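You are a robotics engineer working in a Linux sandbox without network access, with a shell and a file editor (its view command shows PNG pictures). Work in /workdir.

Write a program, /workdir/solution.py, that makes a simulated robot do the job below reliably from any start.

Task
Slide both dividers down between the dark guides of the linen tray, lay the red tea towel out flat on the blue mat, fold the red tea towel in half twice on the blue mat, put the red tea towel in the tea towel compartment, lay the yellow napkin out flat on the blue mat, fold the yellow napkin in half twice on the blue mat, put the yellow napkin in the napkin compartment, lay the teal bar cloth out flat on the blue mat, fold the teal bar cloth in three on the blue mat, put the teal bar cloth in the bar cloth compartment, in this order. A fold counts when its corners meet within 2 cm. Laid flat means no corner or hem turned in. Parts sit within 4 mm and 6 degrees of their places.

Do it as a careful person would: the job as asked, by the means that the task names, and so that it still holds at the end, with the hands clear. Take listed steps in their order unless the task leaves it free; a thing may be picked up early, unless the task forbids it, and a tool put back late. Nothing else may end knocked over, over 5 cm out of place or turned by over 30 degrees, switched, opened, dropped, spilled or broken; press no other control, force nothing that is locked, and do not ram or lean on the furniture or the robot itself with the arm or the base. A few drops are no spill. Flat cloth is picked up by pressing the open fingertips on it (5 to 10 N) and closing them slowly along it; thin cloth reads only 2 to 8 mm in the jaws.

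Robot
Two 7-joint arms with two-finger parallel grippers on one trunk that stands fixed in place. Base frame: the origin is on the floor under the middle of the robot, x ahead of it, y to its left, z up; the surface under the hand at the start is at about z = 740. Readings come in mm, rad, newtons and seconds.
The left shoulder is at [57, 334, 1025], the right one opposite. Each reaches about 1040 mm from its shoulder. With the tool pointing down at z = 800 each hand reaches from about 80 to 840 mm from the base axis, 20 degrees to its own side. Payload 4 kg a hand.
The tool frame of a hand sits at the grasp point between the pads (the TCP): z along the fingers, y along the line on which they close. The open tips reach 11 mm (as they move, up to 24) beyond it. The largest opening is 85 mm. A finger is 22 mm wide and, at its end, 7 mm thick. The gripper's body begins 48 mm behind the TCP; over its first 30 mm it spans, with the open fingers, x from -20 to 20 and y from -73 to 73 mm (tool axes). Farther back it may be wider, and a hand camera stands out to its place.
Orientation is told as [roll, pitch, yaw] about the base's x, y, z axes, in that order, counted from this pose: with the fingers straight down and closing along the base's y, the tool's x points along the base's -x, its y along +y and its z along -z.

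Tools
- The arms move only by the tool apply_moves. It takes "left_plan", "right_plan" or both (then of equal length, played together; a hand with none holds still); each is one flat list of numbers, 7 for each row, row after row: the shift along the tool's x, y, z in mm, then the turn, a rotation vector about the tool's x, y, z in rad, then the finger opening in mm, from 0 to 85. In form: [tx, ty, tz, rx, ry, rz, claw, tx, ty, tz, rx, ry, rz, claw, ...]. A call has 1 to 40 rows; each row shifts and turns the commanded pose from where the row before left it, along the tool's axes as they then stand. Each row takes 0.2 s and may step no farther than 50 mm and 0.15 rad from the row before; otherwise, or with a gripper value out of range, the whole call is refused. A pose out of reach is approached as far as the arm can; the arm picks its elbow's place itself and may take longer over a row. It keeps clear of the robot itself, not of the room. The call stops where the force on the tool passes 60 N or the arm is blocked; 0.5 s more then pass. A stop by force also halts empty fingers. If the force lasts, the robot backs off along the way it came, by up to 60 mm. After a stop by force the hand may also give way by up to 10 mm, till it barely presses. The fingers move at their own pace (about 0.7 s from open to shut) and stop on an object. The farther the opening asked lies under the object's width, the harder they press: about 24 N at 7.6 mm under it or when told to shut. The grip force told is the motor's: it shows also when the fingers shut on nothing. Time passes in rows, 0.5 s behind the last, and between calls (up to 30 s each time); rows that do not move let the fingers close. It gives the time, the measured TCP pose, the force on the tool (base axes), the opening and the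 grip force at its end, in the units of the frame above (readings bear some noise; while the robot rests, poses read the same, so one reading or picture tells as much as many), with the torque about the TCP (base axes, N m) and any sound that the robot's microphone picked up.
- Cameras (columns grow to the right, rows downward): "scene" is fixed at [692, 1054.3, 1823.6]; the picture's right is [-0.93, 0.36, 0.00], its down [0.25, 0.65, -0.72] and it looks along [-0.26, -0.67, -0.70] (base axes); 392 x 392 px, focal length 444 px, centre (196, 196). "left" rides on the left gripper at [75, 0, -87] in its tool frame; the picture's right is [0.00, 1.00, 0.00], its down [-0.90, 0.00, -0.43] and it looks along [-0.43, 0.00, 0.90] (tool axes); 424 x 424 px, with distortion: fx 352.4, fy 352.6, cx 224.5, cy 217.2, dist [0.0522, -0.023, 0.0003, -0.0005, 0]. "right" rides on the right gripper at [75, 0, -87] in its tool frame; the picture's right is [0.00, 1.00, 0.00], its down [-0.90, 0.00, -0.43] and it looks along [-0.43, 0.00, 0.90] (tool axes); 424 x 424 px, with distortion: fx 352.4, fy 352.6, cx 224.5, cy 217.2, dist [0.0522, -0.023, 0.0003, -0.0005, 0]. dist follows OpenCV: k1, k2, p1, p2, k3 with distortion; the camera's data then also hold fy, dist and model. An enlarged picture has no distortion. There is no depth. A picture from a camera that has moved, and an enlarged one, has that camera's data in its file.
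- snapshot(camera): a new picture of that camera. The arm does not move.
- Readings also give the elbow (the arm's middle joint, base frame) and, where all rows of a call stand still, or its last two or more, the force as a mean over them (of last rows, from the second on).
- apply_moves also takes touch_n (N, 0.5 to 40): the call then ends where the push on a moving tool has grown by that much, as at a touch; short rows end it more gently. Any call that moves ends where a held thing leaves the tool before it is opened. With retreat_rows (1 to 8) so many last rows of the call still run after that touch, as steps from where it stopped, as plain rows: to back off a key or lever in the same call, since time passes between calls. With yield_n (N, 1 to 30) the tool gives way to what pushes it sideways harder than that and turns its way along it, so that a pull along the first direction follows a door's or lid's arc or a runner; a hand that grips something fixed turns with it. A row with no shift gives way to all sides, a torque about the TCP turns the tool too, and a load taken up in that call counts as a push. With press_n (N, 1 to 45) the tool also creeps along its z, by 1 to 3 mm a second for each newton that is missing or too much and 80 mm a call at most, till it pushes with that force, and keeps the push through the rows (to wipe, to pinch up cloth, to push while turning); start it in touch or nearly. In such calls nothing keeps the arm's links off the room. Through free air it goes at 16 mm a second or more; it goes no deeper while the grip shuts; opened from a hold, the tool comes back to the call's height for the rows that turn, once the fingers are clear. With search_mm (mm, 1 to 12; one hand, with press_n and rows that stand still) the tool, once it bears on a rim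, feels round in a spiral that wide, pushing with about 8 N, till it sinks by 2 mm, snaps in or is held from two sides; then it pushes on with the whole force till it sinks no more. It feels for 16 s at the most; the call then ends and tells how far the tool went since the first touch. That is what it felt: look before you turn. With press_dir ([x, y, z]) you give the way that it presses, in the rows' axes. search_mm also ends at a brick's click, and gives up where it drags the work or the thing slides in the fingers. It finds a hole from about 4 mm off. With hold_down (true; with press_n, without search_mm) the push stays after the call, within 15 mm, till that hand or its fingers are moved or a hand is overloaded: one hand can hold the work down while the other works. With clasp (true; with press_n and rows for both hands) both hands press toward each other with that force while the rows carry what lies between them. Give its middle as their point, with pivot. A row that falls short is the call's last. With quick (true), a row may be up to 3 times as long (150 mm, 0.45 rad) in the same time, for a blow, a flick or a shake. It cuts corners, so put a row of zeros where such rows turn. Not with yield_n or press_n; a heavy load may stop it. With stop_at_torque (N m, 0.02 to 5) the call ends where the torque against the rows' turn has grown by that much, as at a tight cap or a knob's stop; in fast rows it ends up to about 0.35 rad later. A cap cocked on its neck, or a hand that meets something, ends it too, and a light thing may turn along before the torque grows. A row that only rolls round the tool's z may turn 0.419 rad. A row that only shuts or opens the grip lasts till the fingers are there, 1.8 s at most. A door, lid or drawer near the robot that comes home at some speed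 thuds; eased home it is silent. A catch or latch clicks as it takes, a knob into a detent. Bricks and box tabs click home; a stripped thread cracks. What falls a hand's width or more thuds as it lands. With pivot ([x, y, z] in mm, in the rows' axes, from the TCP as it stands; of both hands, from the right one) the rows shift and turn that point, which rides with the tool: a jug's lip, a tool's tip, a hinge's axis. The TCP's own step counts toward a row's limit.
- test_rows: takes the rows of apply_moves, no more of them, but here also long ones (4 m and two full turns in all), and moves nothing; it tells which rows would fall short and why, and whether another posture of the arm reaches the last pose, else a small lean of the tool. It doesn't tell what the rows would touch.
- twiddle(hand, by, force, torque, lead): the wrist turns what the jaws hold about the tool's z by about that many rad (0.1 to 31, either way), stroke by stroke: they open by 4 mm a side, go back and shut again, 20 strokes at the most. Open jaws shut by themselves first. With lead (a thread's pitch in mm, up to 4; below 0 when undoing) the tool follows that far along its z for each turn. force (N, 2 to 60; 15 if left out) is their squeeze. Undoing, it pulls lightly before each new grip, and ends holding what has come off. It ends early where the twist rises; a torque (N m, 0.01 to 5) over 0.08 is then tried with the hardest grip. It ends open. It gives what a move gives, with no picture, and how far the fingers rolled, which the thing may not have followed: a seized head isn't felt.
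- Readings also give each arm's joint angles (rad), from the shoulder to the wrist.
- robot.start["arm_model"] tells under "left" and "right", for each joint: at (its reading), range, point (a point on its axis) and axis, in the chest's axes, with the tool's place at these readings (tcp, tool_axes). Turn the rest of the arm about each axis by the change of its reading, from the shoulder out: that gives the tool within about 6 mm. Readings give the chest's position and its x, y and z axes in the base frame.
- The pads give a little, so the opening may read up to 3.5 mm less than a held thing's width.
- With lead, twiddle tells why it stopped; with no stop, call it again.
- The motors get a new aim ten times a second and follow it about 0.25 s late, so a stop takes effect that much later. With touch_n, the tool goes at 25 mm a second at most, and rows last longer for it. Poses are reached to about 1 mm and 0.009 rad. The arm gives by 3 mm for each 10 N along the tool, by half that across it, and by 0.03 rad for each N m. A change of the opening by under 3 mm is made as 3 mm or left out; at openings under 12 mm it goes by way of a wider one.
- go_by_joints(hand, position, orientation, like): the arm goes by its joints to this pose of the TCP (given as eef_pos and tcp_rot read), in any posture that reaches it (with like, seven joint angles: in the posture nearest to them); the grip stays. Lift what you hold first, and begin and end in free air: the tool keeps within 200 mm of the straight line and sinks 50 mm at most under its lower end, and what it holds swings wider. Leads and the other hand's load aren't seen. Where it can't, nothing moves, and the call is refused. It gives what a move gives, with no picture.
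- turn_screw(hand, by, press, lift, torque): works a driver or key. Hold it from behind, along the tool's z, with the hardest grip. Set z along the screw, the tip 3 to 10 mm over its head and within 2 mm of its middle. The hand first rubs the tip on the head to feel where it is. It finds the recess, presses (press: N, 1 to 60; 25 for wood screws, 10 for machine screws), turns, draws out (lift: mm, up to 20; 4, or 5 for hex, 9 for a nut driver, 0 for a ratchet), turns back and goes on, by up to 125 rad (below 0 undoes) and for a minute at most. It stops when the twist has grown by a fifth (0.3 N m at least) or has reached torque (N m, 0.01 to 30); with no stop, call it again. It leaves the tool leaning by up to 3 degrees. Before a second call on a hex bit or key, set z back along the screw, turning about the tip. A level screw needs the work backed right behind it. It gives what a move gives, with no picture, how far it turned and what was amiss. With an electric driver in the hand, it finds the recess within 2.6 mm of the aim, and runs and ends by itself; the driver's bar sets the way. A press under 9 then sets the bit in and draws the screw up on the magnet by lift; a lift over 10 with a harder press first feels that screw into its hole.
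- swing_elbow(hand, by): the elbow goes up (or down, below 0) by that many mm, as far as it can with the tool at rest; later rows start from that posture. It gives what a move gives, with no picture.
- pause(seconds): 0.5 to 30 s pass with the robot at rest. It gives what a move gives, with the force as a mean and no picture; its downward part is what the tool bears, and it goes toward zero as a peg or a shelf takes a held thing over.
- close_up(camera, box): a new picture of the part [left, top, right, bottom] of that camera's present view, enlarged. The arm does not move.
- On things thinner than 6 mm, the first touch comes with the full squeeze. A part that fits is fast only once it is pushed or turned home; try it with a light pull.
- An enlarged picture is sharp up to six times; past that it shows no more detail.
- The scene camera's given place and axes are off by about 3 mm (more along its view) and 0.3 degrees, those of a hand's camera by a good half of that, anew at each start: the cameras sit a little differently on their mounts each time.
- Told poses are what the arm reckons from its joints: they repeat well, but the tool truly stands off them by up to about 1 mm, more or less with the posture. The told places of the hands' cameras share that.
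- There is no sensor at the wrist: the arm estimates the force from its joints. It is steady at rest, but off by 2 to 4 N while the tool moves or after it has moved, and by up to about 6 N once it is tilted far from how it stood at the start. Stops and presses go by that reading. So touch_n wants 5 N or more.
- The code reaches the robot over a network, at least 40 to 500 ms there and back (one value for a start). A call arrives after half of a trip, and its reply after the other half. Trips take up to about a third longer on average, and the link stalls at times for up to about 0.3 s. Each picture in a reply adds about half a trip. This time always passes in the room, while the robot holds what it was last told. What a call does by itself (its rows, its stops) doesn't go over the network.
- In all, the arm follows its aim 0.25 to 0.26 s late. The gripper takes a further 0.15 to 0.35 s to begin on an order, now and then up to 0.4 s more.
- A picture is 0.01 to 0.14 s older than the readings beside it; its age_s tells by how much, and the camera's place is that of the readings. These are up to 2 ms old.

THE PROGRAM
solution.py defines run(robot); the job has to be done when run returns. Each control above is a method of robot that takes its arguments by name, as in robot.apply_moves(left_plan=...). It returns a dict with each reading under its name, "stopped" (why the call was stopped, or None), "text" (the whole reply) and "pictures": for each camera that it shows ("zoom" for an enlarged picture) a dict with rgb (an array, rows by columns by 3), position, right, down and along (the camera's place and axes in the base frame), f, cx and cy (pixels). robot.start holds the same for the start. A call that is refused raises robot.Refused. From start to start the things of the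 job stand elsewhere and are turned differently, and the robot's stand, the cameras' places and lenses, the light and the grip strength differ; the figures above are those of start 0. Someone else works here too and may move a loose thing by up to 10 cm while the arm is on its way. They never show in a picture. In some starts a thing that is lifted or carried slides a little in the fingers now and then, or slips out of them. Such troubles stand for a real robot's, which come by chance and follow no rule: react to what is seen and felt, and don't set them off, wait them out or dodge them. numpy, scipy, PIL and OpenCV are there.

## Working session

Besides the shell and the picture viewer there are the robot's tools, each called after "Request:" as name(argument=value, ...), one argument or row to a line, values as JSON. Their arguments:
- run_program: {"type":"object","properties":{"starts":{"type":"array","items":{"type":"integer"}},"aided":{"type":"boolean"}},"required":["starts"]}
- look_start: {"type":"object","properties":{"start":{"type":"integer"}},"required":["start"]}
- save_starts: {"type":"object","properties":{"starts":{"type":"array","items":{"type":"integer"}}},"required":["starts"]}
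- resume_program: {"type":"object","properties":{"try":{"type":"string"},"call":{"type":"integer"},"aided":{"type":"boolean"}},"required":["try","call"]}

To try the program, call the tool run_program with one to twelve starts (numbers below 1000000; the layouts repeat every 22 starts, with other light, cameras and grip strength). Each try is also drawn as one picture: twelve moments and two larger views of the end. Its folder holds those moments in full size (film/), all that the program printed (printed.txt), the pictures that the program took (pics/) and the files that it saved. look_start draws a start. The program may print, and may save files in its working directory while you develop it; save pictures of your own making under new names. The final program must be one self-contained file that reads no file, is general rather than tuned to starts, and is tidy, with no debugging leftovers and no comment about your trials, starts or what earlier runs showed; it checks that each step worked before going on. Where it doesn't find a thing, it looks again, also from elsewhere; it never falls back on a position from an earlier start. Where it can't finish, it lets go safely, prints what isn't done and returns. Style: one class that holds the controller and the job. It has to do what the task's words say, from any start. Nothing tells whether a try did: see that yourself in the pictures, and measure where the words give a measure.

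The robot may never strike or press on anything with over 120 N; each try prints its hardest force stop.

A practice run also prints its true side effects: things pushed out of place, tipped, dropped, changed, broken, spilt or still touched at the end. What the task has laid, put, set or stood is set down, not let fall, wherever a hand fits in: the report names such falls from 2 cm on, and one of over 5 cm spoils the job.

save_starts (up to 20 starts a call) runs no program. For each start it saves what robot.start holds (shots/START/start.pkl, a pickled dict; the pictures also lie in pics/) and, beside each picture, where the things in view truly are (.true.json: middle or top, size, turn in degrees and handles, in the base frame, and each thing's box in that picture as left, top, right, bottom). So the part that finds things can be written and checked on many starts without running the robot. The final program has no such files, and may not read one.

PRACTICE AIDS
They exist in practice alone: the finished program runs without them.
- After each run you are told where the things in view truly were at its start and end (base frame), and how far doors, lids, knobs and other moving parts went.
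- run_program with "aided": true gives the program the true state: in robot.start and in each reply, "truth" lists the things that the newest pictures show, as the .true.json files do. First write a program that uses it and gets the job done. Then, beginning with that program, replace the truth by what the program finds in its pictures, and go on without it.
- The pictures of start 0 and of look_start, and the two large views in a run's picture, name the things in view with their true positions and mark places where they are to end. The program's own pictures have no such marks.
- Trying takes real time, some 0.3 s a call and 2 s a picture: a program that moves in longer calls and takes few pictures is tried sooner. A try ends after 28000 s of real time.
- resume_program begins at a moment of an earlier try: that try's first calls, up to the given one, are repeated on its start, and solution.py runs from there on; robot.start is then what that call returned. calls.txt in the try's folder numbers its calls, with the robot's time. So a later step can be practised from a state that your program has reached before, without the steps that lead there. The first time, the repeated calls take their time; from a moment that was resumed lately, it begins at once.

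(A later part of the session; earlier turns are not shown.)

```bash
cd /workdir; cat dev/p2_core.py; cat dev/p3_tray.py
```

```text
class LinenJob:
    def __init__(self, robot):
        self.robot = robot
        self.reading = robot.start
        self.grip = {hand: 85.0 for hand in HANDS}
        self.mount = {hand: np.zeros(6) for hand in HANDS}
        self.mat = np.array([440., 0.])
        self.mat_turn = 0.0
        self.level = 742.0
        self.tray = self.tray_as_shown = None
        self.obstacles = []
        self.last_seen = None
        self.variant = {}
        self.random = np.random.default_rng(0)

    # ------------------------------------------------------------------ moving

    def pose(self, hand):
        axes = Rotation.from_euler("xyz", self.reading[hand + "_tcp_rot"]).as_matrix() @ DOWN
        up = -axes[:, 2]
        pose = pose_at(self.reading[hand + "_eef_pos"], 0, 0, unit(up[:2]) * np.arctan2(np.hypot(*up[:2]), up[2]))
        pose[:3] = self.reading[hand + "_eef_pos"] - TIP * up
        closing = DOWN @ axes_of(pose).T @ axes[:, 1]
        joints = self.reading[hand + "_joint angles"]
        by_joint = bearing(wrist_of(hand, pose)) + SIDE[hand] * (np.pi - joints[6] - np.pi * round(joints[4] / np.pi))
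        pose[3] = by_joint + wrapped(bearing(closing) - np.pi / 2 - by_joint)
        return pose

    def poses(self, hands=HANDS):
        return {hand: self.pose(hand) for hand in hands}

    def force(self, hand):
        return np.array(self.reading.get(hand + "_mean force", self.reading[hand + "_force"]))

    def width(self, hand):
        return self.reading[hand + "_gripper_width"]

    def play(self, path, grips=None, **options):
        """Play a list of poses for one or both hands, one row each.  True if it was played to its end."""
        lead = self.path_through(path[:1], 45)[:-1]
        if grips is not None:
            grips = np.pad(np.broadcast_to(grips, len(path)), (len(lead), 0), "edge")
        path = lead + path
        for first in range(0, len(path), 40):
            plans = {}
            for hand in path[0]:
                rows, last = [], self.pose(hand)
                for number, poses in enumerate(path[first:first + 40], first):
                    axes, then = axes_of(last), axes_of(poses[hand])
                    shift = poses[hand][:3] - TIP * then[:, 2] - last[:3] + TIP * axes[:, 2]
                    if grips is not None:
                        self.grip[hand] = grips[number]
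                    rows += [*axes.T @ shift, *Rotation.from_matrix(axes.T @ then).as_rotvec(), self.grip[hand]]
                    last = poses[hand]
                plans[hand + "_plan"] = [float(value) for value in rows]
            self.reading = self.robot.apply_moves(**plans, **options)
            if self.reading["stopped"] or "out of reach" in self.reading["text"]:
                return False
        return True

    def path_through(self, stations, step=44.0):
        """Evenly paced rows from where the hands are, straight from station to station."""
        path = [self.poses(stations[0])]
        for station in stations:
            last = path[-1]
            count = 1
            for hand, pose in station.items():
                change, twist = pose - last[hand], 1 + 0.17 * max(pose[4:] @ pose[4:], last[hand][4:] @ last[hand][4:])
                count = max(count, int(np.ceil(max(np.linalg.norm(change[:3]) / step, twist * np.linalg.norm(change[3:]) / 0.135))))
            path += [{hand: last[hand] + (station[hand] - last[hand]) * (k + 1) / count for hand in station} for k in range(count)]
        return path[1:]

    def move(self, *stations, grip=None, step=44.0, **options):
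        return self.play(self.path_through(stations, step), grip, **options)

    def nudge(self, hands, by, **options):
        return self.move({hand: shifted(self.pose(hand), by) for hand in hands}, **options)

    def set_fingers(self, hands, *openings, **options):
        self.play([self.poses(hands)] * len(openings), openings, **options)

    def rest_pose(self, hand):
        return pose_at((400, SIDE[hand] * 400 + SIDE[hand] * max(0, SIDE[hand] * self.mat[1])), self.level + 300, SIDE[hand] * OUTWARD)

    def route(self, goals):
        """Rows to the goals, clear of the table's things and of each other; a hand with no goal makes way."""
        safe = self.level + 95
        now = self.poses()
        rest = {hand: self.rest_pose(hand) for hand in HANDS}
        raised = {hand: at_height(pose, max(pose[2], safe)) for hand, pose in now.items()}

        def parted(poses):
            apart = 30 * unit(poses["left"][:2] - poses["right"][:2]) + [0, 110]
            return {hand: shifted(pose, SIDE[hand] * apart) for hand, pose in poses.items()}

        options = []
        for end in [dict(raised, **goals), dict(rest, **goals)] if len(goals) == 1 else [goals]:
            over = {hand: at_height(pose, max(pose[2], safe)) for hand, pose in end.items()}
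            for detour in ([], [parted(raised)], [parted(over)], [parted(raised), parted(over)], [parted(raised), rest, parted(over)]):
                stations = [raised] + detour + [over, end]
                kept = [s for s, last in zip(stations, [now] + stations) if max(np.abs(s[h] - last[h]).max() for h in HANDS) > 0.01]
                path = self.path_through(kept or [now])
                excess = np.array([faults(poses, 45) for poses in path])
                risk = (excess[:, -1] ** 2).sum() / 150 + np.maximum(excess[:, :-1] - 15, 0).sum() / 30
                options.append((risk + len(path), path))
                if risk < 1:
                    break
        return min(options, key=lambda option: option[0])[1]

    def travel(self, goals, grip=None):
        """Take the hands to their goals, by way of their rest poses if need be.  True once they are there."""
        if grip is not None:
            self.grip.update(dict.fromkeys(goals, grip))
        for again in (False, True):
            if again:
                self.nudge(HANDS, [0, 0, 20])
                for hand in HANDS:
                    self.move({hand: shifted(self.pose(hand), [0, SIDE[hand] * 120])})
                self.move({hand: self.rest_pose(hand) for hand in HANDS})
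            path = self.route(goals)
            if not self.play(path) and not self.reading["stopped"]:
                self.move(path[-1])
            if all(np.linalg.norm(self.pose(hand)[:3] - goal[:3]) < 5 for hand, goal in goals.items()):
                return True
        return False

    def go_by_joints(self, hand, pose, like):
        axes = axes_of(pose)
        self.reading = self.robot.go_by_joints(hand=hand, position=(pose[:3] - TIP * axes[:, 2]).tolist(),
                                               orientation=Rotation.from_matrix(axes @ DOWN).as_euler("xyz").tolist(), like=list(like))

    def take_posture(self, hand):
        """Bring an arm to its own side, elbow up, with the wrist well clear of its stops."""
        self.go_by_joints(hand, self.rest_pose(hand), [-0.2, 0.2, 0., 1.55, 0., 1.4, -1.57])

    def unwind(self):
        """Put right an arm that has wound itself round, by way of a pose with shoulder and wrist straight."""
        for hand in HANDS:
            if np.abs(self.reading[hand + "_joint angles"][0:5:2]).max() > 1.6:
                self.travel({hand: self.rest_pose(hand) for hand in HANDS}, 85)
                tips = SHOULDER[hand] + [(FOREARM + HAND) * np.sin(2.2), 0, UPPER_ARM + (FOREARM + HAND) * np.cos(2.2)]
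                straight = pose_at(tips, tips[2], SIDE[hand] * OUTWARD, (2.2 - np.pi, 0))
                self.move({hand: straight})
                self.go_by_joints(hand, straight, [0., 0., 0., 2.2, 0., 0., -1.57])
                self.take_posture(hand)

    # ------------------------------------------------------------------ seeing

    def develop(self, pic, camera):
        """A picture with its tints, its part that no finger hides, and its camera's true place."""
        pic = dict(pic, camera=camera, tint=tint_of(pic["rgb"]), clear=np.ones(pic["rgb"].shape[:2], np.uint8))
        pic["clear"][[0, -1]] = pic["clear"][:, [0, -1]] = 0
        if camera in HANDS:
            pose = self.pose(camera)
            for way in (1, -1):
                pad = self.width(camera) / 2 - 2
                finger = [(x, way * y, z) for x in (-14, 14) for y, z in ((pad, 0), (pad + 16, 0), (pad, -45), (pad + 45, -50))]
                pixels = project(pic, pose[:3] + np.array(finger) @ axes_of(pose).T)
                cv2.fillConvexPoly(pic["clear"], cv2.convexHull(np.round(pixels).astype(np.int32)), 0)
            pic = self.remounted(pic, self.mount[camera])
        return pic

    @staticmethod
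    def remounted(pic, error):
        axes = np.array([pic["right"], pic["down"], pic["along"]]).T
        right, down, along = (axes @ Rotation.from_rotvec(error[3:] / 1000).as_matrix()).T
        return dict(pic, position=pic["position"] + axes @ error[:3], right=right, down=down, along=along)

    def picture(self, camera):
        return self.develop(self.robot.snapshot(camera=camera)["pictures"][camera], camera)

    def view_poses(self, hands, middle, apart=130.0, height=330.0):
        """Poses high over a place, from which each camera looks in from its hand's own side."""
        return eased({hand: pose_at(middle + [0, SIDE[hand] * apart], self.level + height, SIDE[hand] * OUTWARD) for hand in hands})[0]

    def mat_rim(self, pic, reach):
        """Points of the mat's rim in a picture, as lines of sight in the camera's axes, and their sides."""
        sights, sides = [], []
        across = np.arange(-reach, reach + 0.1, 0.25)
        for side in range(4):
            out = heading(self.mat_turn + side * np.pi / 2)
            depth, length = MAT_SIZE[side % 2] / 2, MAT_SIZE[1 - side % 2] / 2
            feet = self.mat + depth * out + np.arange(10 - length, length - 9, 8)[:, None] * normal(out)
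            tint, seen = sample(pic, feet[:, None] + across[:, None] * out, self.level)
            blue = tint[..., :2] @ MAT_TINT / (MAT_TINT @ MAT_TINT)
            odd = np.abs(cross(tint[..., :2], unit(MAT_TINT))).max(1)
            inner, outer = blue[:, :8].mean(1), blue[:, -8:].mean(1)
            good = seen.all(1) & (np.abs(inner - 1) < 0.2) & (np.abs(outer) < 0.2) & (odd < 0.08)
            share = (blue > (inner * 0.55 + outer * 0.45)[:, None]).mean(1)
            rim = feet[good] + (2 * share[good, None] - 1) * reach * out
            rays = np.c_[rim, np.full(len(rim), self.level)] - pic["position"]
            sights.append(rays @ np.array([pic["right"], pic["down"], pic["along"]]).T)
            sides += [side] * len(rim)
        return np.vstack(sights), np.array(sides, int)

    def fit_mat(self, pics):
        """Fit the mat's place, and how each hand's camera sits on its mount, to the mat's rim."""
        for reach in (14, 5):
            rims = [self.mat_rim(self.remounted(pic, self.mount[pic["camera"]]), reach) for pic in pics]

            def misfit(x):
                errors = [x[3:4] / 3, x[4:] / np.tile([0.5] * 3 + [0.8] * 3, 2)]
                for pic, (sights, sides) in zip(pics, rims):
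                    cam = self.remounted(pic, x[4:].reshape(2, 6)[HANDS.index(pic["camera"])])
                    rays = sights @ np.array([cam["right"], cam["down"], cam["along"]])
                    out = heading(x[2] / 1000 + sides * np.pi / 2).T
                    from_outside = out @ (cam["position"][:2] - x[:2]) > MAT_SIZE[sides % 2] / 2
                    drop = self.level - 2 * from_outside - cam["position"][2]
                    points = cam["position"][:2] + rays[:, :2] * (drop / rays[:, 2])[:, None]
                    blur = x[3] * drop / 400
                    errors.append((((points - x[:2]) * out).sum(1) - MAT_SIZE[sides % 2] / 2 - blur) / 1.5)
                return np.concatenate(errors)

            if len(set(np.concatenate([sides for _, sides in rims]))) < 3:
                return False
            guess = np.r_[self.mat, self.mat_turn * 1000, 0, self.mount["left"], self.mount["right"]]
            x = optimize.least_squares(misfit, guess, loss="soft_l1").x
            self.mat, self.mat_turn = x[:2], x[2] / 1000
            self.mount = dict(zip(HANDS, x[4:].reshape(2, 6)))
        return True

    def feel_level(self):
        """Learn the mat's height by setting both hands' fingertips on it."""
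        poses = {hand: pose_at(self.mat + [0, SIDE[hand] * 90], self.level + 25, SIDE[hand] * OUTWARD) for hand in HANDS}
        self.travel(poses, 20)
        self.set_fingers(HANDS, *[20] * 14, press_n=8)
        pressed = [self.pose(hand)[2] for hand in HANDS if self.force(hand)[2] > 5]
        if pressed:
            self.level = min(pressed) + 0.5

    def find_mat(self):
        """Find the mat, and use its rim to learn how the hands' cameras really sit."""
        places = grid((500, 0), (400, 800), 2.0)
        pics = [self.picture(camera) for camera in ("scene",) + HANDS]
        for _ in range(4):
            patches = [patch_of(pic, "blue", places, self.level)[0] for pic in pics]
            blue = np.any([np.zeros(places.shape[:2], bool)] + [p for p in patches if p is not None], 0)
            if blue.any():
                middle, size, turn = cv2.minAreaRect(places[blue].astype(np.float32))
                self.mat, self.mat_turn = np.array(middle), wrapped(np.radians(turn), np.pi / 2)
                if np.abs(np.sort(size) - MAT_SIZE).max() < 25:
                    break
            self.travel(self.view_poses(HANDS, self.mat))
            pics = [self.picture(hand) for hand in HANDS]
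        else:
            raise Stuck("the blue mat is not to be seen")
        self.feel_level()
        pics = []
        for x, y, height, yaw in ((130, 215, 105, 1.5), (40, 130, 285, 1.0), (-110, 225, 105, 0.5), (-40, 170, 285, 1.5)):
            poses = {hand: pose_at(self.mat + [x, SIDE[hand] * y], self.level + height, SIDE[hand] * yaw * np.pi) for hand in HANDS}
            self.travel(eased(poses)[0], 85)
            pics += [self.picture(hand) for hand in HANDS]
        if not self.fit_mat(pics):
            raise Stuck("the rim of the blue mat is not to be seen")

    def on_mat(self, points, margin=0.0):
        along = heading(self.mat_turn)
        return (np.abs((points - self.mat) @ np.c_[along, normal(along)]) < MAT_SIZE / 2 + margin).all(-1)

    def shape_in(self, pics, colour, middle):
        """A cloth's outline where all the pictures agree on it, or None."""
        places = grid(middle, 300)
        views = [(pic, *patch_of(pic, colour, places, self.level + 2)) for pic in pics]
        views = [view for view in views if view[1] is not None]
        if not views:
            return None
        seen = np.any([seen for _, _, seen in views], 0)
        mask = seen & np.all([patch | ~ndimage.binary_erosion(seen, iterations=3) for _, patch, seen in views], 0)
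        mask &= np.any([patch for _, patch, _ in views], 0)
        if mask.sum() < 1000:
            return None
        mask = main_part(mask, mask)
        seen[[0, -1]] = seen[:, [0, -1]] = False
< truncated lines 274-342 >
...ize[0] < size[1])), 0, 0])
            tray = fit_box(views, tray, TRAY, [0, 1, 3], (15, 4))
            if np.linalg.norm(tray[:2] - middle) < 50 and (np.abs(off_box(views, tray, TRAY)) < 3).mean() > 0.6:
                posts = np.array([[slot + a, b] for slot in SLOTS for a in (-7, 7) for b in (-136, 136)]) @ box_axes(tray)[:2, :2].T
                light = [np.median([sample(pic, (tray[:2] + way * posts)[None], tray[2])[0][0, :, 2] for pic in pics]) for way in (1, -1)]
                return tray + [0, 0, 0, np.pi * (light[0] > light[1]), 0, 0]
            middle = tray[:2]
        return None

    def find_tray(self):
        for middle in self.sightings(lambda pic, places: self.tray_patch(pic, places)[0]):
            self.tray = self.tray_at(middle)
            if self.tray is not None:
                self.tray_as_shown = self.tray_in_scene()
                return
        raise Stuck("the linen tray is not to be seen")

    def strips_in(self, pic, places):
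        """The long patches of bamboo outside the tray on a grid of places, and the grid's seen part."""
        tint, seen = sample(pic, places, self.level + 24)
        step = places[1, 0, 0] - places[0, 0, 0]
        off_tray = off_box([(pic["position"], self.level + 24, places.reshape(-1, 2))], self.tray, TRAY).reshape(seen.shape)
        seen &= off_tray > 4 + 4 * step
        yellow = colour_masks(tint, "yellow")[1] & seen & (tint[..., 2] > np.log(60))
        seen &= distance_to(ndimage.binary_opening(yellow)) * step > 30
        bamboo = colour_masks(tint, "bamboo")[0]
        shaded = self.on_mat(places, -20) & (tint[..., 1] < 0.02) & (distance_to(bamboo) * step < 18)
        labels = ndimage.label((bamboo | shaded) & seen, np.ones((3, 3)))[0]
        long = [k + 1 for k, spans in enumerate(ndimage.find_objects(labels)) if max(s.stop - s.start for s in spans) * step > 60]
        return np.where(np.isin(labels, long), labels, 0), seen

    def dividers_in(self, pics, middle):
        """The boxes of the dividers that the pictures show."""
        places, views, guesses, found = grid(middle, 280, 0.8), [], [], []
        for pic in pics:
            labels, seen = self.strips_in(pic, places)
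            views.append(view_of(pic, labels > 0, seen, places, self.level + 24))
            for label in np.unique(labels)[1:]:
                centre, size, turn = cv2.minAreaRect(places[labels == label].astype(np.float32))
                yaw = np.radians(turn + 90 * (size[0] < size[1]))
                if max(size) > 200:
                    guesses += [np.array([*centre + across * normal(heading(yaw)), self.level + z, yaw, 0, roll])
                                for across in np.arange(-(min(size) // 16), min(size) // 16 + 1) * 8
                                for z, roll in ((22, 0), (21, np.pi / 2), (3, np.pi / 2), (16, 1), (16, -1))]

        def worth(box, leeway):
            off = off_box(views, box, DIVIDER)
            return (np.abs(off) < leeway).sum() - 2 * (off < -2 * leeway).sum()

        while guesses and len(found) < 2:
            guesses.sort(key=lambda box: -worth(box, 4))
            box = max((fit_box(views, box, DIVIDER, list(range(6)), (6, 1.5)) for box in guesses[:6]), key=lambda box: worth(box, 1.5))
            if worth(box, 1.5) < 60 * len(pics):
                break
            if abs(wrapped(box[5], np.pi)) < 0.2 and abs(box[4]) < 0.05:
                upright = np.r_[box[:2], self.level + (20 if self.on_mat(box[:2]) else 24), box[3], 0, 0]
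                box = fit_box(views, upright, DIVIDER, [0, 1, 3], (2,))
            slid = box + np.arange(-16, 16.1, 0.5)[:, None] * np.r_[box_axes(box)[:, 0], 0, 0, 0]
            worths = np.array([worth(box, 2) for box in slid])
            box = np.average(slid, 0, np.exp((worths - worths.max()) / 4))
            found.append(box)
            views = without(views, off_box(views, box, DIVIDER) < 3)
        return found

    def tray_views(self):
        pics = []
        for shift in (-130, 0, 130):
            self.travel(eased({"right": pose_at(self.tray[:2] + [shift, 20], self.level + 330, -OUTWARD)})[0], 85)
            pics.append(self.picture("right"))
        return pics

    def dividers_in_tray(self):
        return []

    def find_dividers(self, near):
        """The dividers that are not in the tray, sought first at a place if one is given."""
        def spotted(pic, places):
            labels = self.strips_in(pic, places)[0] * (np.linalg.norm(places - self.mat, axis=2) < 560)
            labels *= places[..., 0] > self.mat[0] - MAT_SIZE[0] / 2
            return main_part(labels, labels > 0) if labels.any() else None

        for middle in itertools.chain([] if near is None else [near], self.sightings(spotted)):
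            for _ in range(2):
                pics = []
                for shift in (-110, 30):
                    self.travel(self.view_poses(HANDS, middle + [shift, 0], 110, 290), 85)
                    pics += [self.picture(hand) for hand in HANDS]
                found = self.dividers_in(pics, middle)
                if not found:
                    break
                if np.linalg.norm(found[0][:2] - middle) < 90:
                    return found
                middle = found[0][:2]
        raise Stuck("a divider is not to be seen")

    @staticmethod
    def lie_of(box):
        """Whether a divider stands on its edge, and its axis that points up."""
        axes = box_axes(box)
        standing = bool(abs(axes[2, 2]) > 0.8)
        up = axes[:, 2 if standing else 1]
        return standing, up * np.sign(up[2])

    @staticmethod
    def holding(hold, centre, yaw, tilt=0.0):
        """The pose of a hand that holds a divider on edge, off its middle and leaning along it."""
        offset, lean = hold
        return pose_at(centre[:2] + offset * heading(yaw), centre[2] + 2 - offset * tilt, yaw, (lean + tilt) * heading(yaw))

    def plan_hold(self, hand, box, goal, across):
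        """How a hand can take a divider from its box to a goal: (cost, hold, pose that takes it, yaw at the goal), or None."""
        standing, up = self.lie_of(box)
        options = sorted((abs(offset) / 130 + abs(lean) + 12 * tip, (offset, lean), tip)
                         for offset, lean, tip in itertools.product((0, 40, -40, 80, -80), (0, 0.2, -0.2, 0.4, -0.4), (0, 0.06, 0.12, 0.2)))
        for (cost, hold, tip), yaw, later in itertools.product(options, yaws_across(hand, box[:2], normal(heading(box[3]))),
                                                               yaws_across(hand, goal[:2], across)):
            side = normal(heading(yaw))
            tip *= np.sign(side @ (SHOULDER[hand] - box[:3])[:2])
            take = shifted(self.holding(hold, box[:3] - 9 * (not standing) * up, yaw, up[:2] @ heading(yaw)),
                           [*22 * tip * side * standing, 0, 0, *side * (tip + np.arcsin(side @ up[:2]) * (not standing))])
            poses = [shifted(pose, [0, 0, z]) for pose in (take, self.holding(hold, goal, later)) for z in (0, 75)]
            if all(faults({hand: pose}).max() < 6 and wrist_room(hand, pose) > 0.25 for pose in poses):
                return cost, hold, take, later
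        return None

    def take_divider(self, hand, box, pose):
        """Grip a divider and draw it up.  True if the hand has it."""
        standing = self.lie_of(box)[0]
        opening, width = (26, DIVIDER[1]) if standing else (56, DIVIDER[2])
        if not self.travel(eased({hand: shifted(pose, [0, 0, 110]), OTHER[hand]: self.rest_pose(OTHER[hand])})[0], opening):
            return False
        pic, places = self.picture(hand), grid(box[:2], 150, 0.8)
        labels, seen = self.strips_in(pic, places)
        outlined = (np.abs(off_box([view_of(pic, labels > 0, seen, places, self.level + 24)], box, DIVIDER)) < 3).sum()
        if outlined < 50 and depth_in(footprint(self.tray, TRAY), box[:2]) < 0:
            return False
        self.move({hand: shifted(pose, [0, 0, 30])})
        if not self.move({hand: pose}, step=6, touch_n=7):
            if self.pose(hand)[2] > pose[2] + 9:
                return False
            self.nudge([hand], [0, 0, 3])
        self.set_fingers([hand], 0)
        if abs(self.width(hand) - width) > 5:
            self.let_go([hand], opening)
            return False
        return self.move({hand: shifted(pose, [0, 0, 45])}, eased({hand: at_height(pose, self.level + 105)})[0], step=25) and self.holds([hand])

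    def bring_divider(self, hand, hold, centre, yaw):
        """Carry the held divider level to a place."""
        now = self.pose(hand)
        first = now[:3] - [*hold[0] * heading(now[3]), 0]
        return self.move(*[eased({hand: self.holding(hold, first + share * (centre - first), now[3] + share * (yaw - now[3]))})[0]
                           for share in np.linspace(0, 1, 2 + int(abs(yaw - now[3]) / 0.5))[1:]])

    def stand_divider(self, hand, hold, spot, yaw):
        """Set the held divider down on its edge.  True if it was brought there."""
        pose = self.holding(hold, spot, yaw)
        brought = self.bring_divider(hand, hold, spot + [0, 0, 85], yaw) and self.move({hand: shifted(pose, [0, 0, 35])})
        if brought:
            self.move({hand: shifted(pose, [0, 0, -8])}, step=5, touch_n=8)
            self.set_fingers([hand], 0, 0, 0, press_n=5)
        self.let_go([hand], 30)
        return brought

    def turn_on_edge(self, giver, offset, spot):
        """Pass a divider that is held flat to the other hand, which takes it by its faces; gives that hand's hold."""
        taker = OTHER[giver]
        centre, along = spot + [0, 0, 90], np.array([1., 0.])
        yaws = {hand: yaws_across(hand, centre[:2], normal(along))[0] for hand in HANDS}
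        grips = {giver: offset * heading(yaws[giver])}
        grips[taker] = grips[giver] - 70 * np.copysign(1, grips[giver] @ along) * along
        ups = {hand: np.array([0, SIDE[hand], 1]) / np.sqrt(2) for hand in HANDS}

        def at(hand, back):
            tips = centre + [*grips[hand], 0] + back * ups[hand]
            return pose_at(tips, tips[2], yaws[hand], (0, SIDE[hand] * np.pi / 4))

        self.set_fingers([taker], 40)
        if not (self.move({giver: at(giver, -5)}) and self.move({taker: at(taker, 150)}, {taker: at(taker, 40)})
                and self.move({taker: at(taker, 2)}, step=6, touch_n=7)):
            return None
        self.set_fingers([taker], 0)
        if not self.holds([taker]):
            return None
        self.set_fingers([giver], 60)
        self.move({giver: at(giver, 150)}, {giver: self.rest_pose(giver)})
        return grips[taker] @ heading(yaws[taker]), 0.0

    def slide_in(self, hold, seat, yaw):
        """Lower the held divider between its guides, one end first.  True if it is home."""
        def at(shift, height, tilt):
            return {"right": self.holding(hold, seat + [*shift * heading(yaw), height], yaw, tilt)}

        if not (self.bring_divider("right", hold, seat + [0, 0, 85], yaw) and self.move(at(-1.5, 62, 0.07))) or self.tray_has_moved():
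            return False
        for first in (-1.5, -5.5):
            self.move(at(first, 39, 0.07), step=5, touch_n=8)
            if self.pose("right")[2] < at(first, 44, 0.07)["right"][2]:
                break
            self.move(at(first, 58, 0.07), at(first - 4, 58, 0.07))
        self.move(at(first, 39, 0.07))
        free = self.force("right")
        for shift in np.arange(first + 1.5, 9, 1.25):
            self.move(at(shift, 39, 0.07))
            if (free - self.force("right"))[:2] @ heading(yaw) > 4:
                break
        shift = (self.pose("right")[:2] - at(0, 39, 0.07)["right"][:2]) @ heading(yaw) - 2.2
        self.move(at(shift, 39, 0.07), at(shift, 24, 0), at(shift, -8, 0), step=5, touch_n=9)
        if self.holds(["right"]):
            self.set_fingers(["right"], 0, 0, 0, press_n=8)
        if self.holds(["right"]) and self.pose("right")[2] > seat[2] + 12:
            self.nudge(["right"], [0, 0, 60], step=25)
            return False
        self.let_go(["right"], 26)
        if not self.is_seated(seat, yaw):
            return False
        self.tray[:2] += np.clip(shift, -3, 3) * heading(yaw)
        return True

    def is_seated(self, seat, yaw):
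        """Feel whether a divider's top edge is level with the rim near both of its ends."""
        for way in (1, -1):
            pose = self.holding((90 * way, 0), seat + [0, 0, DIVIDER[2] / 2 - 2], yaw)
            self.travel(eased({"right": shifted(pose, [0, 0, 45])}, 20)[0], 0)
            missed = self.move(eased({"right": shifted(pose, [0, 0, -7])}, 20)[0], step=5, touch_n=8)
            height = self.pose("right")[2] - pose[2]
            self.nudge(["right"], [0, 0, 50])
            if missed or abs(height) > 4.5:
                return False
        return True

    def fit_divider(self, slot):
        """Bring a divider from wherever it is, and however it lies, between the guides of a slot."""
        spot = np.array([self.mat[0], np.clip(-60, self.mat[1] - 90, self.mat[1] + 90), self.level + 20])
        near, lost = None, False
        for attempt in range(12):
            if attempt % 4 == 3 or self.tray_has_moved():
                self.find_tray()
            seat, across = self.in_tray(slot, 28), heading(self.tray[3])
            found = lost and self.dividers_in_tray() or self.find_dividers(near)
            if len(found) == 2 and not self.obstacles:
                self.obstacles = [footprint(np.r_[(found[0] + found[1])[:3] / 2, found[0][3], 0, 0], np.array([180, 100, 20]))]
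            box = min(found, key=lambda box: box[0] + 200 * (not self.lie_of(box)[0]))
            near, standing = box[:2], self.lie_of(box)[0]
            errands = [("right", seat, 0)] * standing + [("left", spot, 1), ("right", spot, 1.1)]
            plans = [(plan[0] + price, hand, goal, *plan[1:]) for hand, goal, price in errands
                     for plan in [self.plan_hold(hand, box, goal, across)] if plan]
            if not plans:
                raise Stuck("a divider is out of reach")
            _, hand, goal, hold, pose, yaw = min(plans, key=lambda plan: plan[0])
            if not self.take_divider(hand, box, pose):
                lost = depth_in(footprint(self.tray, TRAY), near) > -60 and attempt % 3 != 0
                continue
            if not standing:
                hold, hand = self.turn_on_edge(hand, hold[0], spot), OTHER[hand]
                yaw = yaws_across(hand, spot[:2], across)[0]
                if hold is None:
                    self.give_up_hold(HANDS)
                    near, lost = spot[:2], False
                    continue
            if goal is seat and self.slide_in(hold, seat, yaw):
                return
            lost = not (self.holds([hand]) and self.stand_divider(hand, hold, spot, yaw))
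            near = None if lost else spot[:2]
        raise Stuck("a divider does not go between its guides")
```

```bash
cd /workdir; sed -n 272,300p dev/p2_core.py; sed -n 1,45p dev/p3_tray.py; cat dev/p5_fold.py; cat dev/p6_flow.py
```

```text
        mask = main_part(mask, mask)
        seen[[0, -1]] = seen[:, [0, -1]] = False
        return dict(outline=outline_of(mask, places), area=mask.sum(), middle=places[mask].mean(0),
                    whole=not (mask & ndimage.binary_dilation(~seen, iterations=4)).any())

    def sightings(self, spotted):
        """Rough places of a thing: by the scene camera, then by looking the table over."""
        places = grid((560, self.mat[1]), (360, 680), 3.0)
        for spot in [None] + list(itertools.product((620, 380), (-60, 330, -400, 120, 560))):
            camera = "scene" if spot is None else HANDS[int(self.mat[1] + spot[1] < 0)]
            if spot is not None:
                self.travel(self.view_poses([camera], np.array([spot[0], self.mat[1] + spot[1]]), 40), 85)
            mask = spotted(self.picture(camera), places)
            if mask is not None:
                yield places[mask].mean(0)

    def look_at_mat(self, colour):
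        """The shape of a cloth that lies on the mat, from both hands' cameras; None if it is not there."""
        middle = self.mat
        for _ in range(2):
            self.travel(self.view_poses(HANDS, middle), 85)
            shape = self.shape_in([self.picture(hand) for hand in HANDS], colour, middle)
            if shape is None or not self.on_mat(shape["middle"]):
                return None
            if shape["whole"]:
                break
            middle = shape["middle"]
        return shape


    # ------------------------------------------------------------------ the tray and its dividers

    def tray_patch(self, pic, places):
        """The tray's patch on a grid of places, without narrow things beside it (None without it), and the grid's seen part."""
        patch, seen = patch_of(pic, "bamboo", places, self.level + 46)
        if patch is None:
            return None, seen
        step = places[1, 0, 0] - places[0, 0, 0]
        core = patch & (distance_to(~patch & seen) * step > 66)
        near = distance_to(core) * step < 96
        return (patch & near if (patch & near).sum() * step ** 2 > 35000 else None), seen & (near | ~patch)

    def tray_in_scene(self):
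        """The tray's box as the scene camera shows it."""
        pic, places = self.picture("scene"), grid(self.tray[:2], 400, 2.0)
        patch, seen = self.tray_patch(pic, places)
        views = [view_of(pic, np.zeros_like(seen) if patch is None else patch, seen, places, self.level + 46)]
        boxes = [fit_box(views, self.tray, TRAY, [0, 1, 3], scales) for scales in ((3,), (40, 12, 4))]
        return max(boxes, key=lambda box: (np.abs(off_box(views, box, TRAY)) < 5).sum())

    def tray_has_moved(self):
        corners = box_corners(self.tray_in_scene(), TRAY)
        return all(np.abs(corners - box_corners(box, TRAY)).max() > 22 for box in (self.tray, self.tray_as_shown))

    def in_tray(self, along, height):
        return self.tray[:3] + [*along * heading(self.tray[3]), height - TRAY[2] / 2]

    def tray_at(self, middle):
        """The tray's box from a close look at a place, or None; its dark guides tell which way round it stands."""
        for _ in range(3):
            places, views, pics, covered = grid(middle, 420), [], [], []
            for shift, yaw in ((-40, -OUTWARD), (40, np.pi - OUTWARD)):
                self.travel(eased({"right": pose_at(middle + [0, shift], self.level + 400, yaw)})[0], 85)
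                pics.append(self.picture("right"))
                patch, seen = self.tray_patch(pics[-1], places)
                if patch is None:
                    return None
                views.append(view_of(pics[-1], patch, seen, places, self.level + 46))
                covered.append(places[patch])
            centre, size, turn = cv2.minAreaRect(np.vstack(covered).astype(np.float32))
            tray = np.array([*centre, self.level + 22, np.radians(turn + 90 * (size[0] < size[1])), 0, 0])
            tray = fit_box(views, tray, TRAY, [0, 1, 3], (15, 4))
            if np.linalg.norm(tray[:2] - middle) < 50 and (np.abs(off_box(views, tray, TRAY)) < 3).mean() > 0.6:
                posts = np.array([[slot + a, b] for slot in SLOTS for a in (-7, 7) for b in (-136, 136)]) @ box_axes(tray)[:2, :2].T
    # ------------------------------------------------------------------ folding

    @staticmethod
    def facing(quad, way):
        """A figure's corners, beginning with the two of the side that lies farthest along a way."""
        return np.roll(quad, -np.argmax((quad + np.roll(quad, -1, 0)) @ way), 0)

    def lift_in_half(self, quad, trail):
        """Lift a cloth by its middle line and trail it down doubled, with the fold toward `trail`."""
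        quad = self.facing(quad, trail)
        middles = (quad[[0, 1]] + quad[[3, 2]]) / 2
        along, width = unit(middles[1] - middles[0]), np.linalg.norm(middles[1] - middles[0])
        depth = np.linalg.norm(quad[0] + quad[1] - quad[2] - quad[3]) / 4
        opening = 42
        hang = depth - opening / 2
        middle = np.array([max(self.mat[0] - 110, 385) + depth / 2, self.mat[1] + min(MAT_SIZE[1] / 2 - width / 2 - 10, 50)])
        way, _ = self.plan_lay([(spot, normal(along)) for spot in middles + [13 * along, -13 * along]], -trail, width - 27,
                               [(trail, middle + (depth / 2 - 22) * trail, 0)],
                               [(hang + 85, hang + 30, 0), (hang + 60, hang - 10, 0.1), (hang, hang - 16, 0.2), (hang / 2, hang / 2 - 5, 0.3), (0, 10, 0.4)])
        if way and self.pinch(way[0], opening) and self.move(*way[2:6]) and self.hook("hung", "left") and self.move(*way[5:], step=25):
            self.hook("laid", "left")
            self.let_go(HANDS, 24)
        else:
            self.give_up_hold(HANDS)

    def ends_of(self, quad, out, spine):
        """A strip's corners: the end toward `out`, then the other, each with its corner at the spine first."""
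        quad = self.facing(quad, out)
        return quad[[0, 1, 3, 2]] if (quad[0] - quad[1]) @ spine > 0 else quad[[1, 0, 2, 3]]

    def scoop(self, hand, ends, leaves):
        """Take the end of a folded cloth flat between the pads, near its open side.  True if they have all its leaves.

        The other hand lifts it by its spine, so that the lower finger can slide under every leaf."""
        def under(aside, reach, height=1.5, width=56):
            spot = ends[1] + aside * across - reach * out
            pose = pose_at(spot, self.level + height + 6, yaws_across(hand, spot, out)[0], 1.03 * out)
            return shifted(pose, width / 2 * np.r_[-np.cos(1.03) * out, np.sin(1.03)] + tip_rise(width) * axes_of(pose)[:, 2])

        helper, breadth, depth, back, lift, opening = OTHER[hand], np.linalg.norm(ends[0] - ends[1]), 28, 68, 42, 56
        bite, rock, pinched, scooped = {2: (42, self.variant.get('rock2', 0.05), 0.6, 1.0), 4: (54, 0.06, 2.15, 2.6)}[leaves]
        out, across = unit(ends[0] + ends[1] - ends[2] - ends[3]), unit(ends[0] - ends[1])
        spot = ends[0] + back * unit(ends[2] - ends[0]) - (bite / 2 - 7) * across
        yaw = max(yaws_across(helper, spot, normal(out)), key=lambda yaw: heading(yaw) @ out)
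        hold = eased({helper: pose_at(spot, self.level + 20, yaw, -0.15 * out + rock * across)}, 20)[0][helper]
        if not self.travel({hand: under(breadth + 18, -70, 90), **eased({helper: at_height(hold, self.level + 70)})[0]}, opening):
            return False
        if not self.pinch({helper: hold}, bite, {helper: -across}, [*-10 * across, lift, 0, *-0.2 * out - rock * across], least=pinched):
            return False
        self.move({hand: under(breadth + 18, -10, 20)}, {hand: under(breadth + 18, depth)}, step=30)
        self.move({hand: under(breadth - max(bite, 52), depth)}, step=12)
        self.hook("lift")
        self.nudge([helper], [*10 * across, 5 - lift], step=14)
        self.set_fingers([helper], *[self.grip[helper]] * 4, press_n=5, hold_down=True)
        self.hook("pinned")
        self.move({hand: under(INSET, depth)}, step=12)
        self.hook("in")
        self.play([{hand: under(INSET, depth, 2.5, opening * share)} for share in (1, 1, 0.75, 0.5, 0.25, 0, 0, 0)], 0)
        self.nudge([helper], [0, 0, 8])
        self.set_fingers([helper], 32)
        self.move(*[{helper: shifted(self.pose(helper), [*-away * out, up])} for away, up in ((20, 50), (120, 140))])
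        self.hook("held", hand)
        if self.holds([hand], scooped):
            return True
        self.play([{hand: under(INSET, depth, 2.5, opening * share)} for share in (0, 0, 0.25, 0.5, 0.75, 1, 1)], opening)
        self.move({hand: under(INSET, -30, 4)}, {hand: under(INSET, -60, 80)}, step=20)
        return False

    def fold_end_over(self, colour, quad, spine):
        """Take a strip's left end over onto its right end."""
        ends = self.ends_of(quad, LEFTWARD, spine)
        if not self.scoop("left", ends, 2):
            return
        self.move(self.view_poses(["right"], ends[2:].mean(0), 30, 280), grip=85)
        shape = self.shape_in([self.picture("right")], colour, quad.mean(0))
        if shape is None:
            return self.give_up_hold(["left"])
        ends, start = self.ends_of(quad_of(shape["outline"])[0], LEFTWARD, spine), self.pose("left")
        back = unit(ends[1] - ends[3])
        held = 28
        end = start[:2] - ((start[:2] - ends[3]) @ back - held) * back
        self.hook("ends", ends, held, end)
        self.move({"right": self.rest_pose("right")})
        half = np.linalg.norm(end - start[:2]) / 2
        keys = [(0.08, 0.3 * half + 10, 0.75), (0.3, 0.76 * half + 9, 0.3), (0.6, 0.76 * half + 9, 0), (0.85, 0.4 * half + 18, -0.3), (1, 18, -0.4)]
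        way = [eased({"left": pose_at(start[:2] + share * (end - start[:2]), self.level + z, start[3], lean * back)})[0] for share, z, lean in keys]
        if self.move(*way, step=28):
            self.hook("end")
            return self.let_go(["left"], 50)
        self.give_up_hold(["left"])

    def fold_in_three(self, quad, forth):
        """Pinch a cloth a third of the way in and lay that line on the far hem, so that its three leaves zigzag."""
        quad = self.facing(quad, forth)
        far, near = quad[:2], quad[[3, 2]]
        along = unit(far[1] - far[0])
        forth, drafts = -normal(along), []
        keys = [(1 / 3, 0, 0, 20), (0.54, 48, 0, 4), (0.66, 58, 0.1, 2), (0.8, 46, 0.3, 2), (0.89, 20, 0.4, 4)]
        for hands in itertools.permutations(HANDS):
            for yaws in itertools.product(*[yaws_across(hand, spot, forth) for hand, spot in zip(hands, near)]):
                drafts.append(([({hand: pose_at(spot, self.level + z, yaw, lean * forth)
                                  for hand, spot, yaw in zip(hands, near + share * (far - near) + [15 * along, -15 * along], yaws)}, rocking)
                                for share, z, lean, rocking in keys], 0))
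        way, _ = best_way(drafts)
        if way and self.pinch(way[0], 56, dict.fromkeys(HANDS, forth), [*8 * forth, 25]) and self.move(*way[1:], step=20):
            self.hook("end")
            self.let_go(HANDS, 30)
        else:
            self.give_up_hold(HANDS)

    # ------------------------------------------------------------------ putting away

    def slide(self, quad, by):
        """Slide a folded cloth along the mat under the left hand's fingertips."""
        front = self.facing(quad, by)[:2]
        spot = front.mean(0) - 30 * unit(by)
        pose = pose_at(spot, self.level + 70, yaws_across("left", spot, front[1] - front[0])[0])
        self.travel({"left": pose}, 60)
        self.move({"left": at_height(pose, self.level + 30)})
        self.move({"left": at_height(pose, self.level + 3 - tip_rise(60))}, step=5, touch_n=8)
        self.set_fingers(["left"], *[60] * 6, press_n=7)
        self.nudge(["left"], by, step=12, press_n=7)
        self.nudge(["left"], [0, 0, 60], step=30)

    def compartment(self, colour):
        return self.tray[:2] + np.mean(CLOTHS[colour]["compartment"]) * heading(self.tray[3])

    def carry(self, colour, quad, spine):
        """Take a folded cloth by its open end and trail it into its compartment.  True if it was set down there.

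        The hand leans as it did in taking it: so the leaves land as they lay."""
        ends = self.ends_of(quad, -LEFTWARD, spine)
        if not self.scoop("right", ends, 4):
            return False
        self.move({"left": self.rest_pose("left")})
        edge, far = (ends[k + 1] + INSET * unit(ends[k] - ends[k + 1]) for k in (0, 2))
        start, out, length = self.pose("right"), unit(edge - far), np.linalg.norm(edge - far)
        hang, floor, drafts = length - 24, self.level + 6, []
        last_lean = np.interp(270 - hang, [40, 60, 80, 100, 125, 150], [0, 0.3, 0.5, 0.63, 0.88, 1])
        for turn in (0, np.pi, -np.pi):
            trail = -normal(heading(wrapped(self.tray[3], np.pi) + turn))
            first = self.compartment(colour) + (edge - quad.mean(0) + 5 * spine) @ normal(out) * normal(trail) - 130 * trail
            yaw = start[3] + turn + wrapped(bearing(trail) - bearing(out) - turn)
            stations = [pose_at(start[:2] - 0.2 * hang * out, self.level + 0.5 * hang, start[3], out),
                        pose_at(start[:2] - 0.6 * hang * out, floor + hang + 60, start[3], 0.7 * out)]
            stations += [pose_at(first + along * trail, floor + z, yaw, lean * trail) for along, z, lean in
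                         ((25, hang + 60, 0.7), (32, hang + 10, 1.03), (hang / 2 + 20, hang / 2 + 15, 1.03),
                          (hang - 20, 50, min(last_lean + 0.3, 1.03)), (hang, 15, last_lean))]
            drafts.append(([({"right": pose}, 0.6) for pose in stations], 0.1 * abs(turn)))
        way, _ = best_way(drafts)
        if not (way and self.move(*way[:3], step=30) and self.move(*way[3:], step=25) and self.holds(["right"])):
            self.give_up_hold(["right"])
            return False
        self.hook("end", "right")
        self.let_go(["right"], 40)
        return True

    def carry_strip(self, colour, quad):
        """Squeeze a long, narrow pad across near both its ends, and set it down in its compartment.  True if it was set down there."""
        def holding(middle, along, z):
            return {hand: pose_at(middle + SIDE[hand] * 66 * along, self.level + z, SIDE[hand] * OUTWARD + bearing(along) - np.pi / 2,
                                  SIDE[hand] * leans[hand] * along) for hand in HANDS}

        quad = self.facing(quad, LEFTWARD)
        start = quad.mean(0), unit(quad[:2].mean(0) - quad[2:].mean(0))
        goal = self.compartment(colour), normal(heading(wrapped(self.tray[3], np.pi)))
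        leans = {"left": 0.05, "right": 0.05}
        while leans["left"] < 0.8 and max(faults(holding(*goal, z)).max() for z in (10, 110)) > 0:
            leans["left"] += 0.05
        if not self.pinch(holding(*start, 0), 85, pile=22):
            self.let_go(HANDS, 85)
            return False
        if not (self.move(*[eased(holding(*place, 110))[0] for place in (start, goal)], step=30)
                and self.move(holding(*goal, 22), step=15) and self.holds(HANDS)):
            self.give_up_hold()
            return False
        self.hook("end", "right")
        self.set_fingers(HANDS, 68)
        self.nudge(HANDS, [0, 0, 90], step=20)
        return True

    def hook(self, tag, *what):
        return True

    # ------------------------------------------------------------------ the job

    # A check weighs each flaw against its limit.  The limits widen by `leeway` when a cloth has been begun anew.

    def flat_quad(self, shape, size, leeway):
        """The corners of a cloth that lies flat on the mat, else None."""
        quad, misfit = quad_of(shape["outline"])
        sides = np.sort(np.linalg.norm(quad - np.roll(quad, 1, 0), axis=1))
        blunt = max(np.linalg.norm(shape["outline"] - corner, axis=1).min() for corner in quad)
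        flaws = [abs(1 - shape["area"] / size.prod()) / 0.037, misfit / 9, blunt / 10, np.abs(np.repeat(np.sort(size), 2) - sides).max() / 13]
        self.hook("flaws", flaws)
        return quad if max(flaws) < 1 + leeway and self.on_mat(quad, 6 + 100 * leeway).all() else None

    def folded_quad(self, shape, size, leeway):
        """The corners of a folded cloth whose leaves lie square on each other, else None."""
        quad, misfit = quad_of(shape["outline"])
        flaws = [abs(0.985 - shape["area"] / size.prod()) / 0.05, misfit / 11.5, excess_of(shape["outline"], size) / 8]
        self.hook("flaws", flaws)
        return quad if max(flaws) < 1 + leeway else None

    def is_put_away(self, colour, size, leeway):
        """Whether the folded cloth lies in its compartment, with its leaves square on each other."""
        middle = self.compartment(colour)
        self.travel(self.view_poses(["right"], middle, 50, 260), 85)
        return self.put_in(self.picture("right"), colour, size, leeway)

    def put_in(self, pic, colour, size, leeway):
        middle = self.compartment(colour)
        places = grid(middle, (120, 170))
        tint, seen = sample(pic, places, self.level + 12)
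        sure = colour_masks(tint, colour)[1] & seen
        if sure.sum() < 2000:
            return False
        inside = (places - self.tray[:2]) @ box_axes(self.tray)[:2, :2]
        maybe = unlike_bamboo(tint, colour, sure) & seen & (np.abs(inside) < INSIDE / 2 + 6).all(-1) & (distance_to(sure) < 26)
        patch = ndimage.binary_opening(ndimage.binary_fill_holes(ndimage.binary_closing(sure | maybe, iterations=2)), np.ones((15, 15)))
        if not patch.any():
            return False
        patch = main_part(patch, sure)
        (low, high), (along, across) = CLOTHS[colour]["compartment"], inside[patch].T
        beyond = max(low - along.min(), along.max() - high, np.abs(across).max() - INSIDE[1] / 2)
        flaws = [abs(0.975 - patch.sum() / size.prod()) / 0.085, excess_of(outline_of(patch, places), size) / 13.5, beyond / 3]
        self.hook("put", flaws)
        return max(flaws) < 1 + leeway

    def put_away(self, colour, quad):
        """Take the folded cloth a step toward its compartment.  True once it has been set down there."""
        if self.tray_has_moved():
            self.find_tray()
        if CLOTHS[colour]["leaves"] == 3:
            return self.carry_strip(colour, quad)
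        room = self.facing(quad, -LEFTWARD)[:2, 1].mean() - footprint(self.tray, TRAY)[:, 1].max()
        if room < 160:
            self.slide(quad, (178 - room) * LEFTWARD)
            return False
        return self.carry(colour, quad, AHEAD)

    def fold_and_put_away(self, colour, leeway):
        """Fold a cloth that has been laid on the mat, and put it away.  True if it ends neat in its compartment.

        After each step, its outline on the mat tells whether the step is done, or can be tried again, or has spoilt it."""
        cloth = CLOTHS[colour]
        whole = np.array(cloth["size"])
        if cloth["leaves"] == 3:
            steps = [(whole, lambda quad: self.fold_in_three(quad, AHEAD))]
            folded, slack = whole / [1, 3] + [0, cloth["thickness"]], leeway + 0.6
        else:
            steps = [(whole, lambda quad: self.lift_in_half(quad, AHEAD)), (whole / [1, 2], lambda quad: self.fold_end_over(colour, quad, AHEAD))]
            folded, slack = whole / 2, leeway
        steps.append((folded, lambda quad: self.put_away(colour, quad)))
        stages, tries = [0], np.zeros(len(steps))
        while tries.max() < 4:
            self.unwind()
            shape = self.look_at_mat(colour)
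            if shape is None or not shape["whole"]:
                return False
            quads = {stage: self.folded_quad(shape, steps[stage][0], slack + 0.3 * (tries[stage] > 0)) if stage else self.flat_quad(shape, whole, leeway) for stage in stages}
            stage = next((stage for stage in stages if quads[stage] is not None), None)
            self.hook("stage", stage, quads.get(stage))
            if stage is None:
                self.last_seen = shape
                return False
            if steps[stage][1](quads[stage]):
                return self.is_put_away(colour, folded, slack)
            tries[stage] += 1
            stages = range(stage, min(stage + 2, len(steps)))
        return False

    def do_cloth(self, colour):
        """Spread a cloth, fold it and put it away, beginning anew whenever it does not come out neat."""
        self.last_seen = None
        for attempt in range(10):
            try:
                self.unwind()
                shape, self.last_seen = self.last_seen or self.find_cloth(colour), None
                if not self.open_in_air(shape, colour):
                    self.give_up_hold()
                if self.fold_and_put_away(colour, 0.08 * attempt):
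                    return
            except self.robot.Refused:
                self.give_up_hold()
        raise Stuck(f"the {CLOTHS[colour]['name']} does not come out neat")

    def set_up(self):
        for hand in HANDS:
            self.take_posture(hand)
        self.find_mat()
        self.find_tray()

    def run(self):
        steps = [("finding the mat and the tray", self.set_up, ())]
        steps += [(f"fitting divider {number}", self.fit_divider, (slot,)) for number, slot in enumerate(SLOTS, 1)]
        steps += [(f"folding and putting away the {cloth['name']}", self.do_cloth, (colour,)) for colour, cloth in CLOTHS.items()]
        try:
            while steps:
                steps[0][1](*steps[0][2])
                steps.pop(0)
        except (Stuck, self.robot.Refused) as trouble:
            print(f"Stopped: {trouble}.  Not done: {'; '.join(name for name, _, _ in steps)}.")
            self.give_up_hold()
        else:
            self.travel({hand: self.rest_pose(hand) for hand in HANDS}, 85)
            print("The dividers are in, and the three cloths lie folded in their compartments.")


def run(robot):
    LinenJob(robot).run()
```

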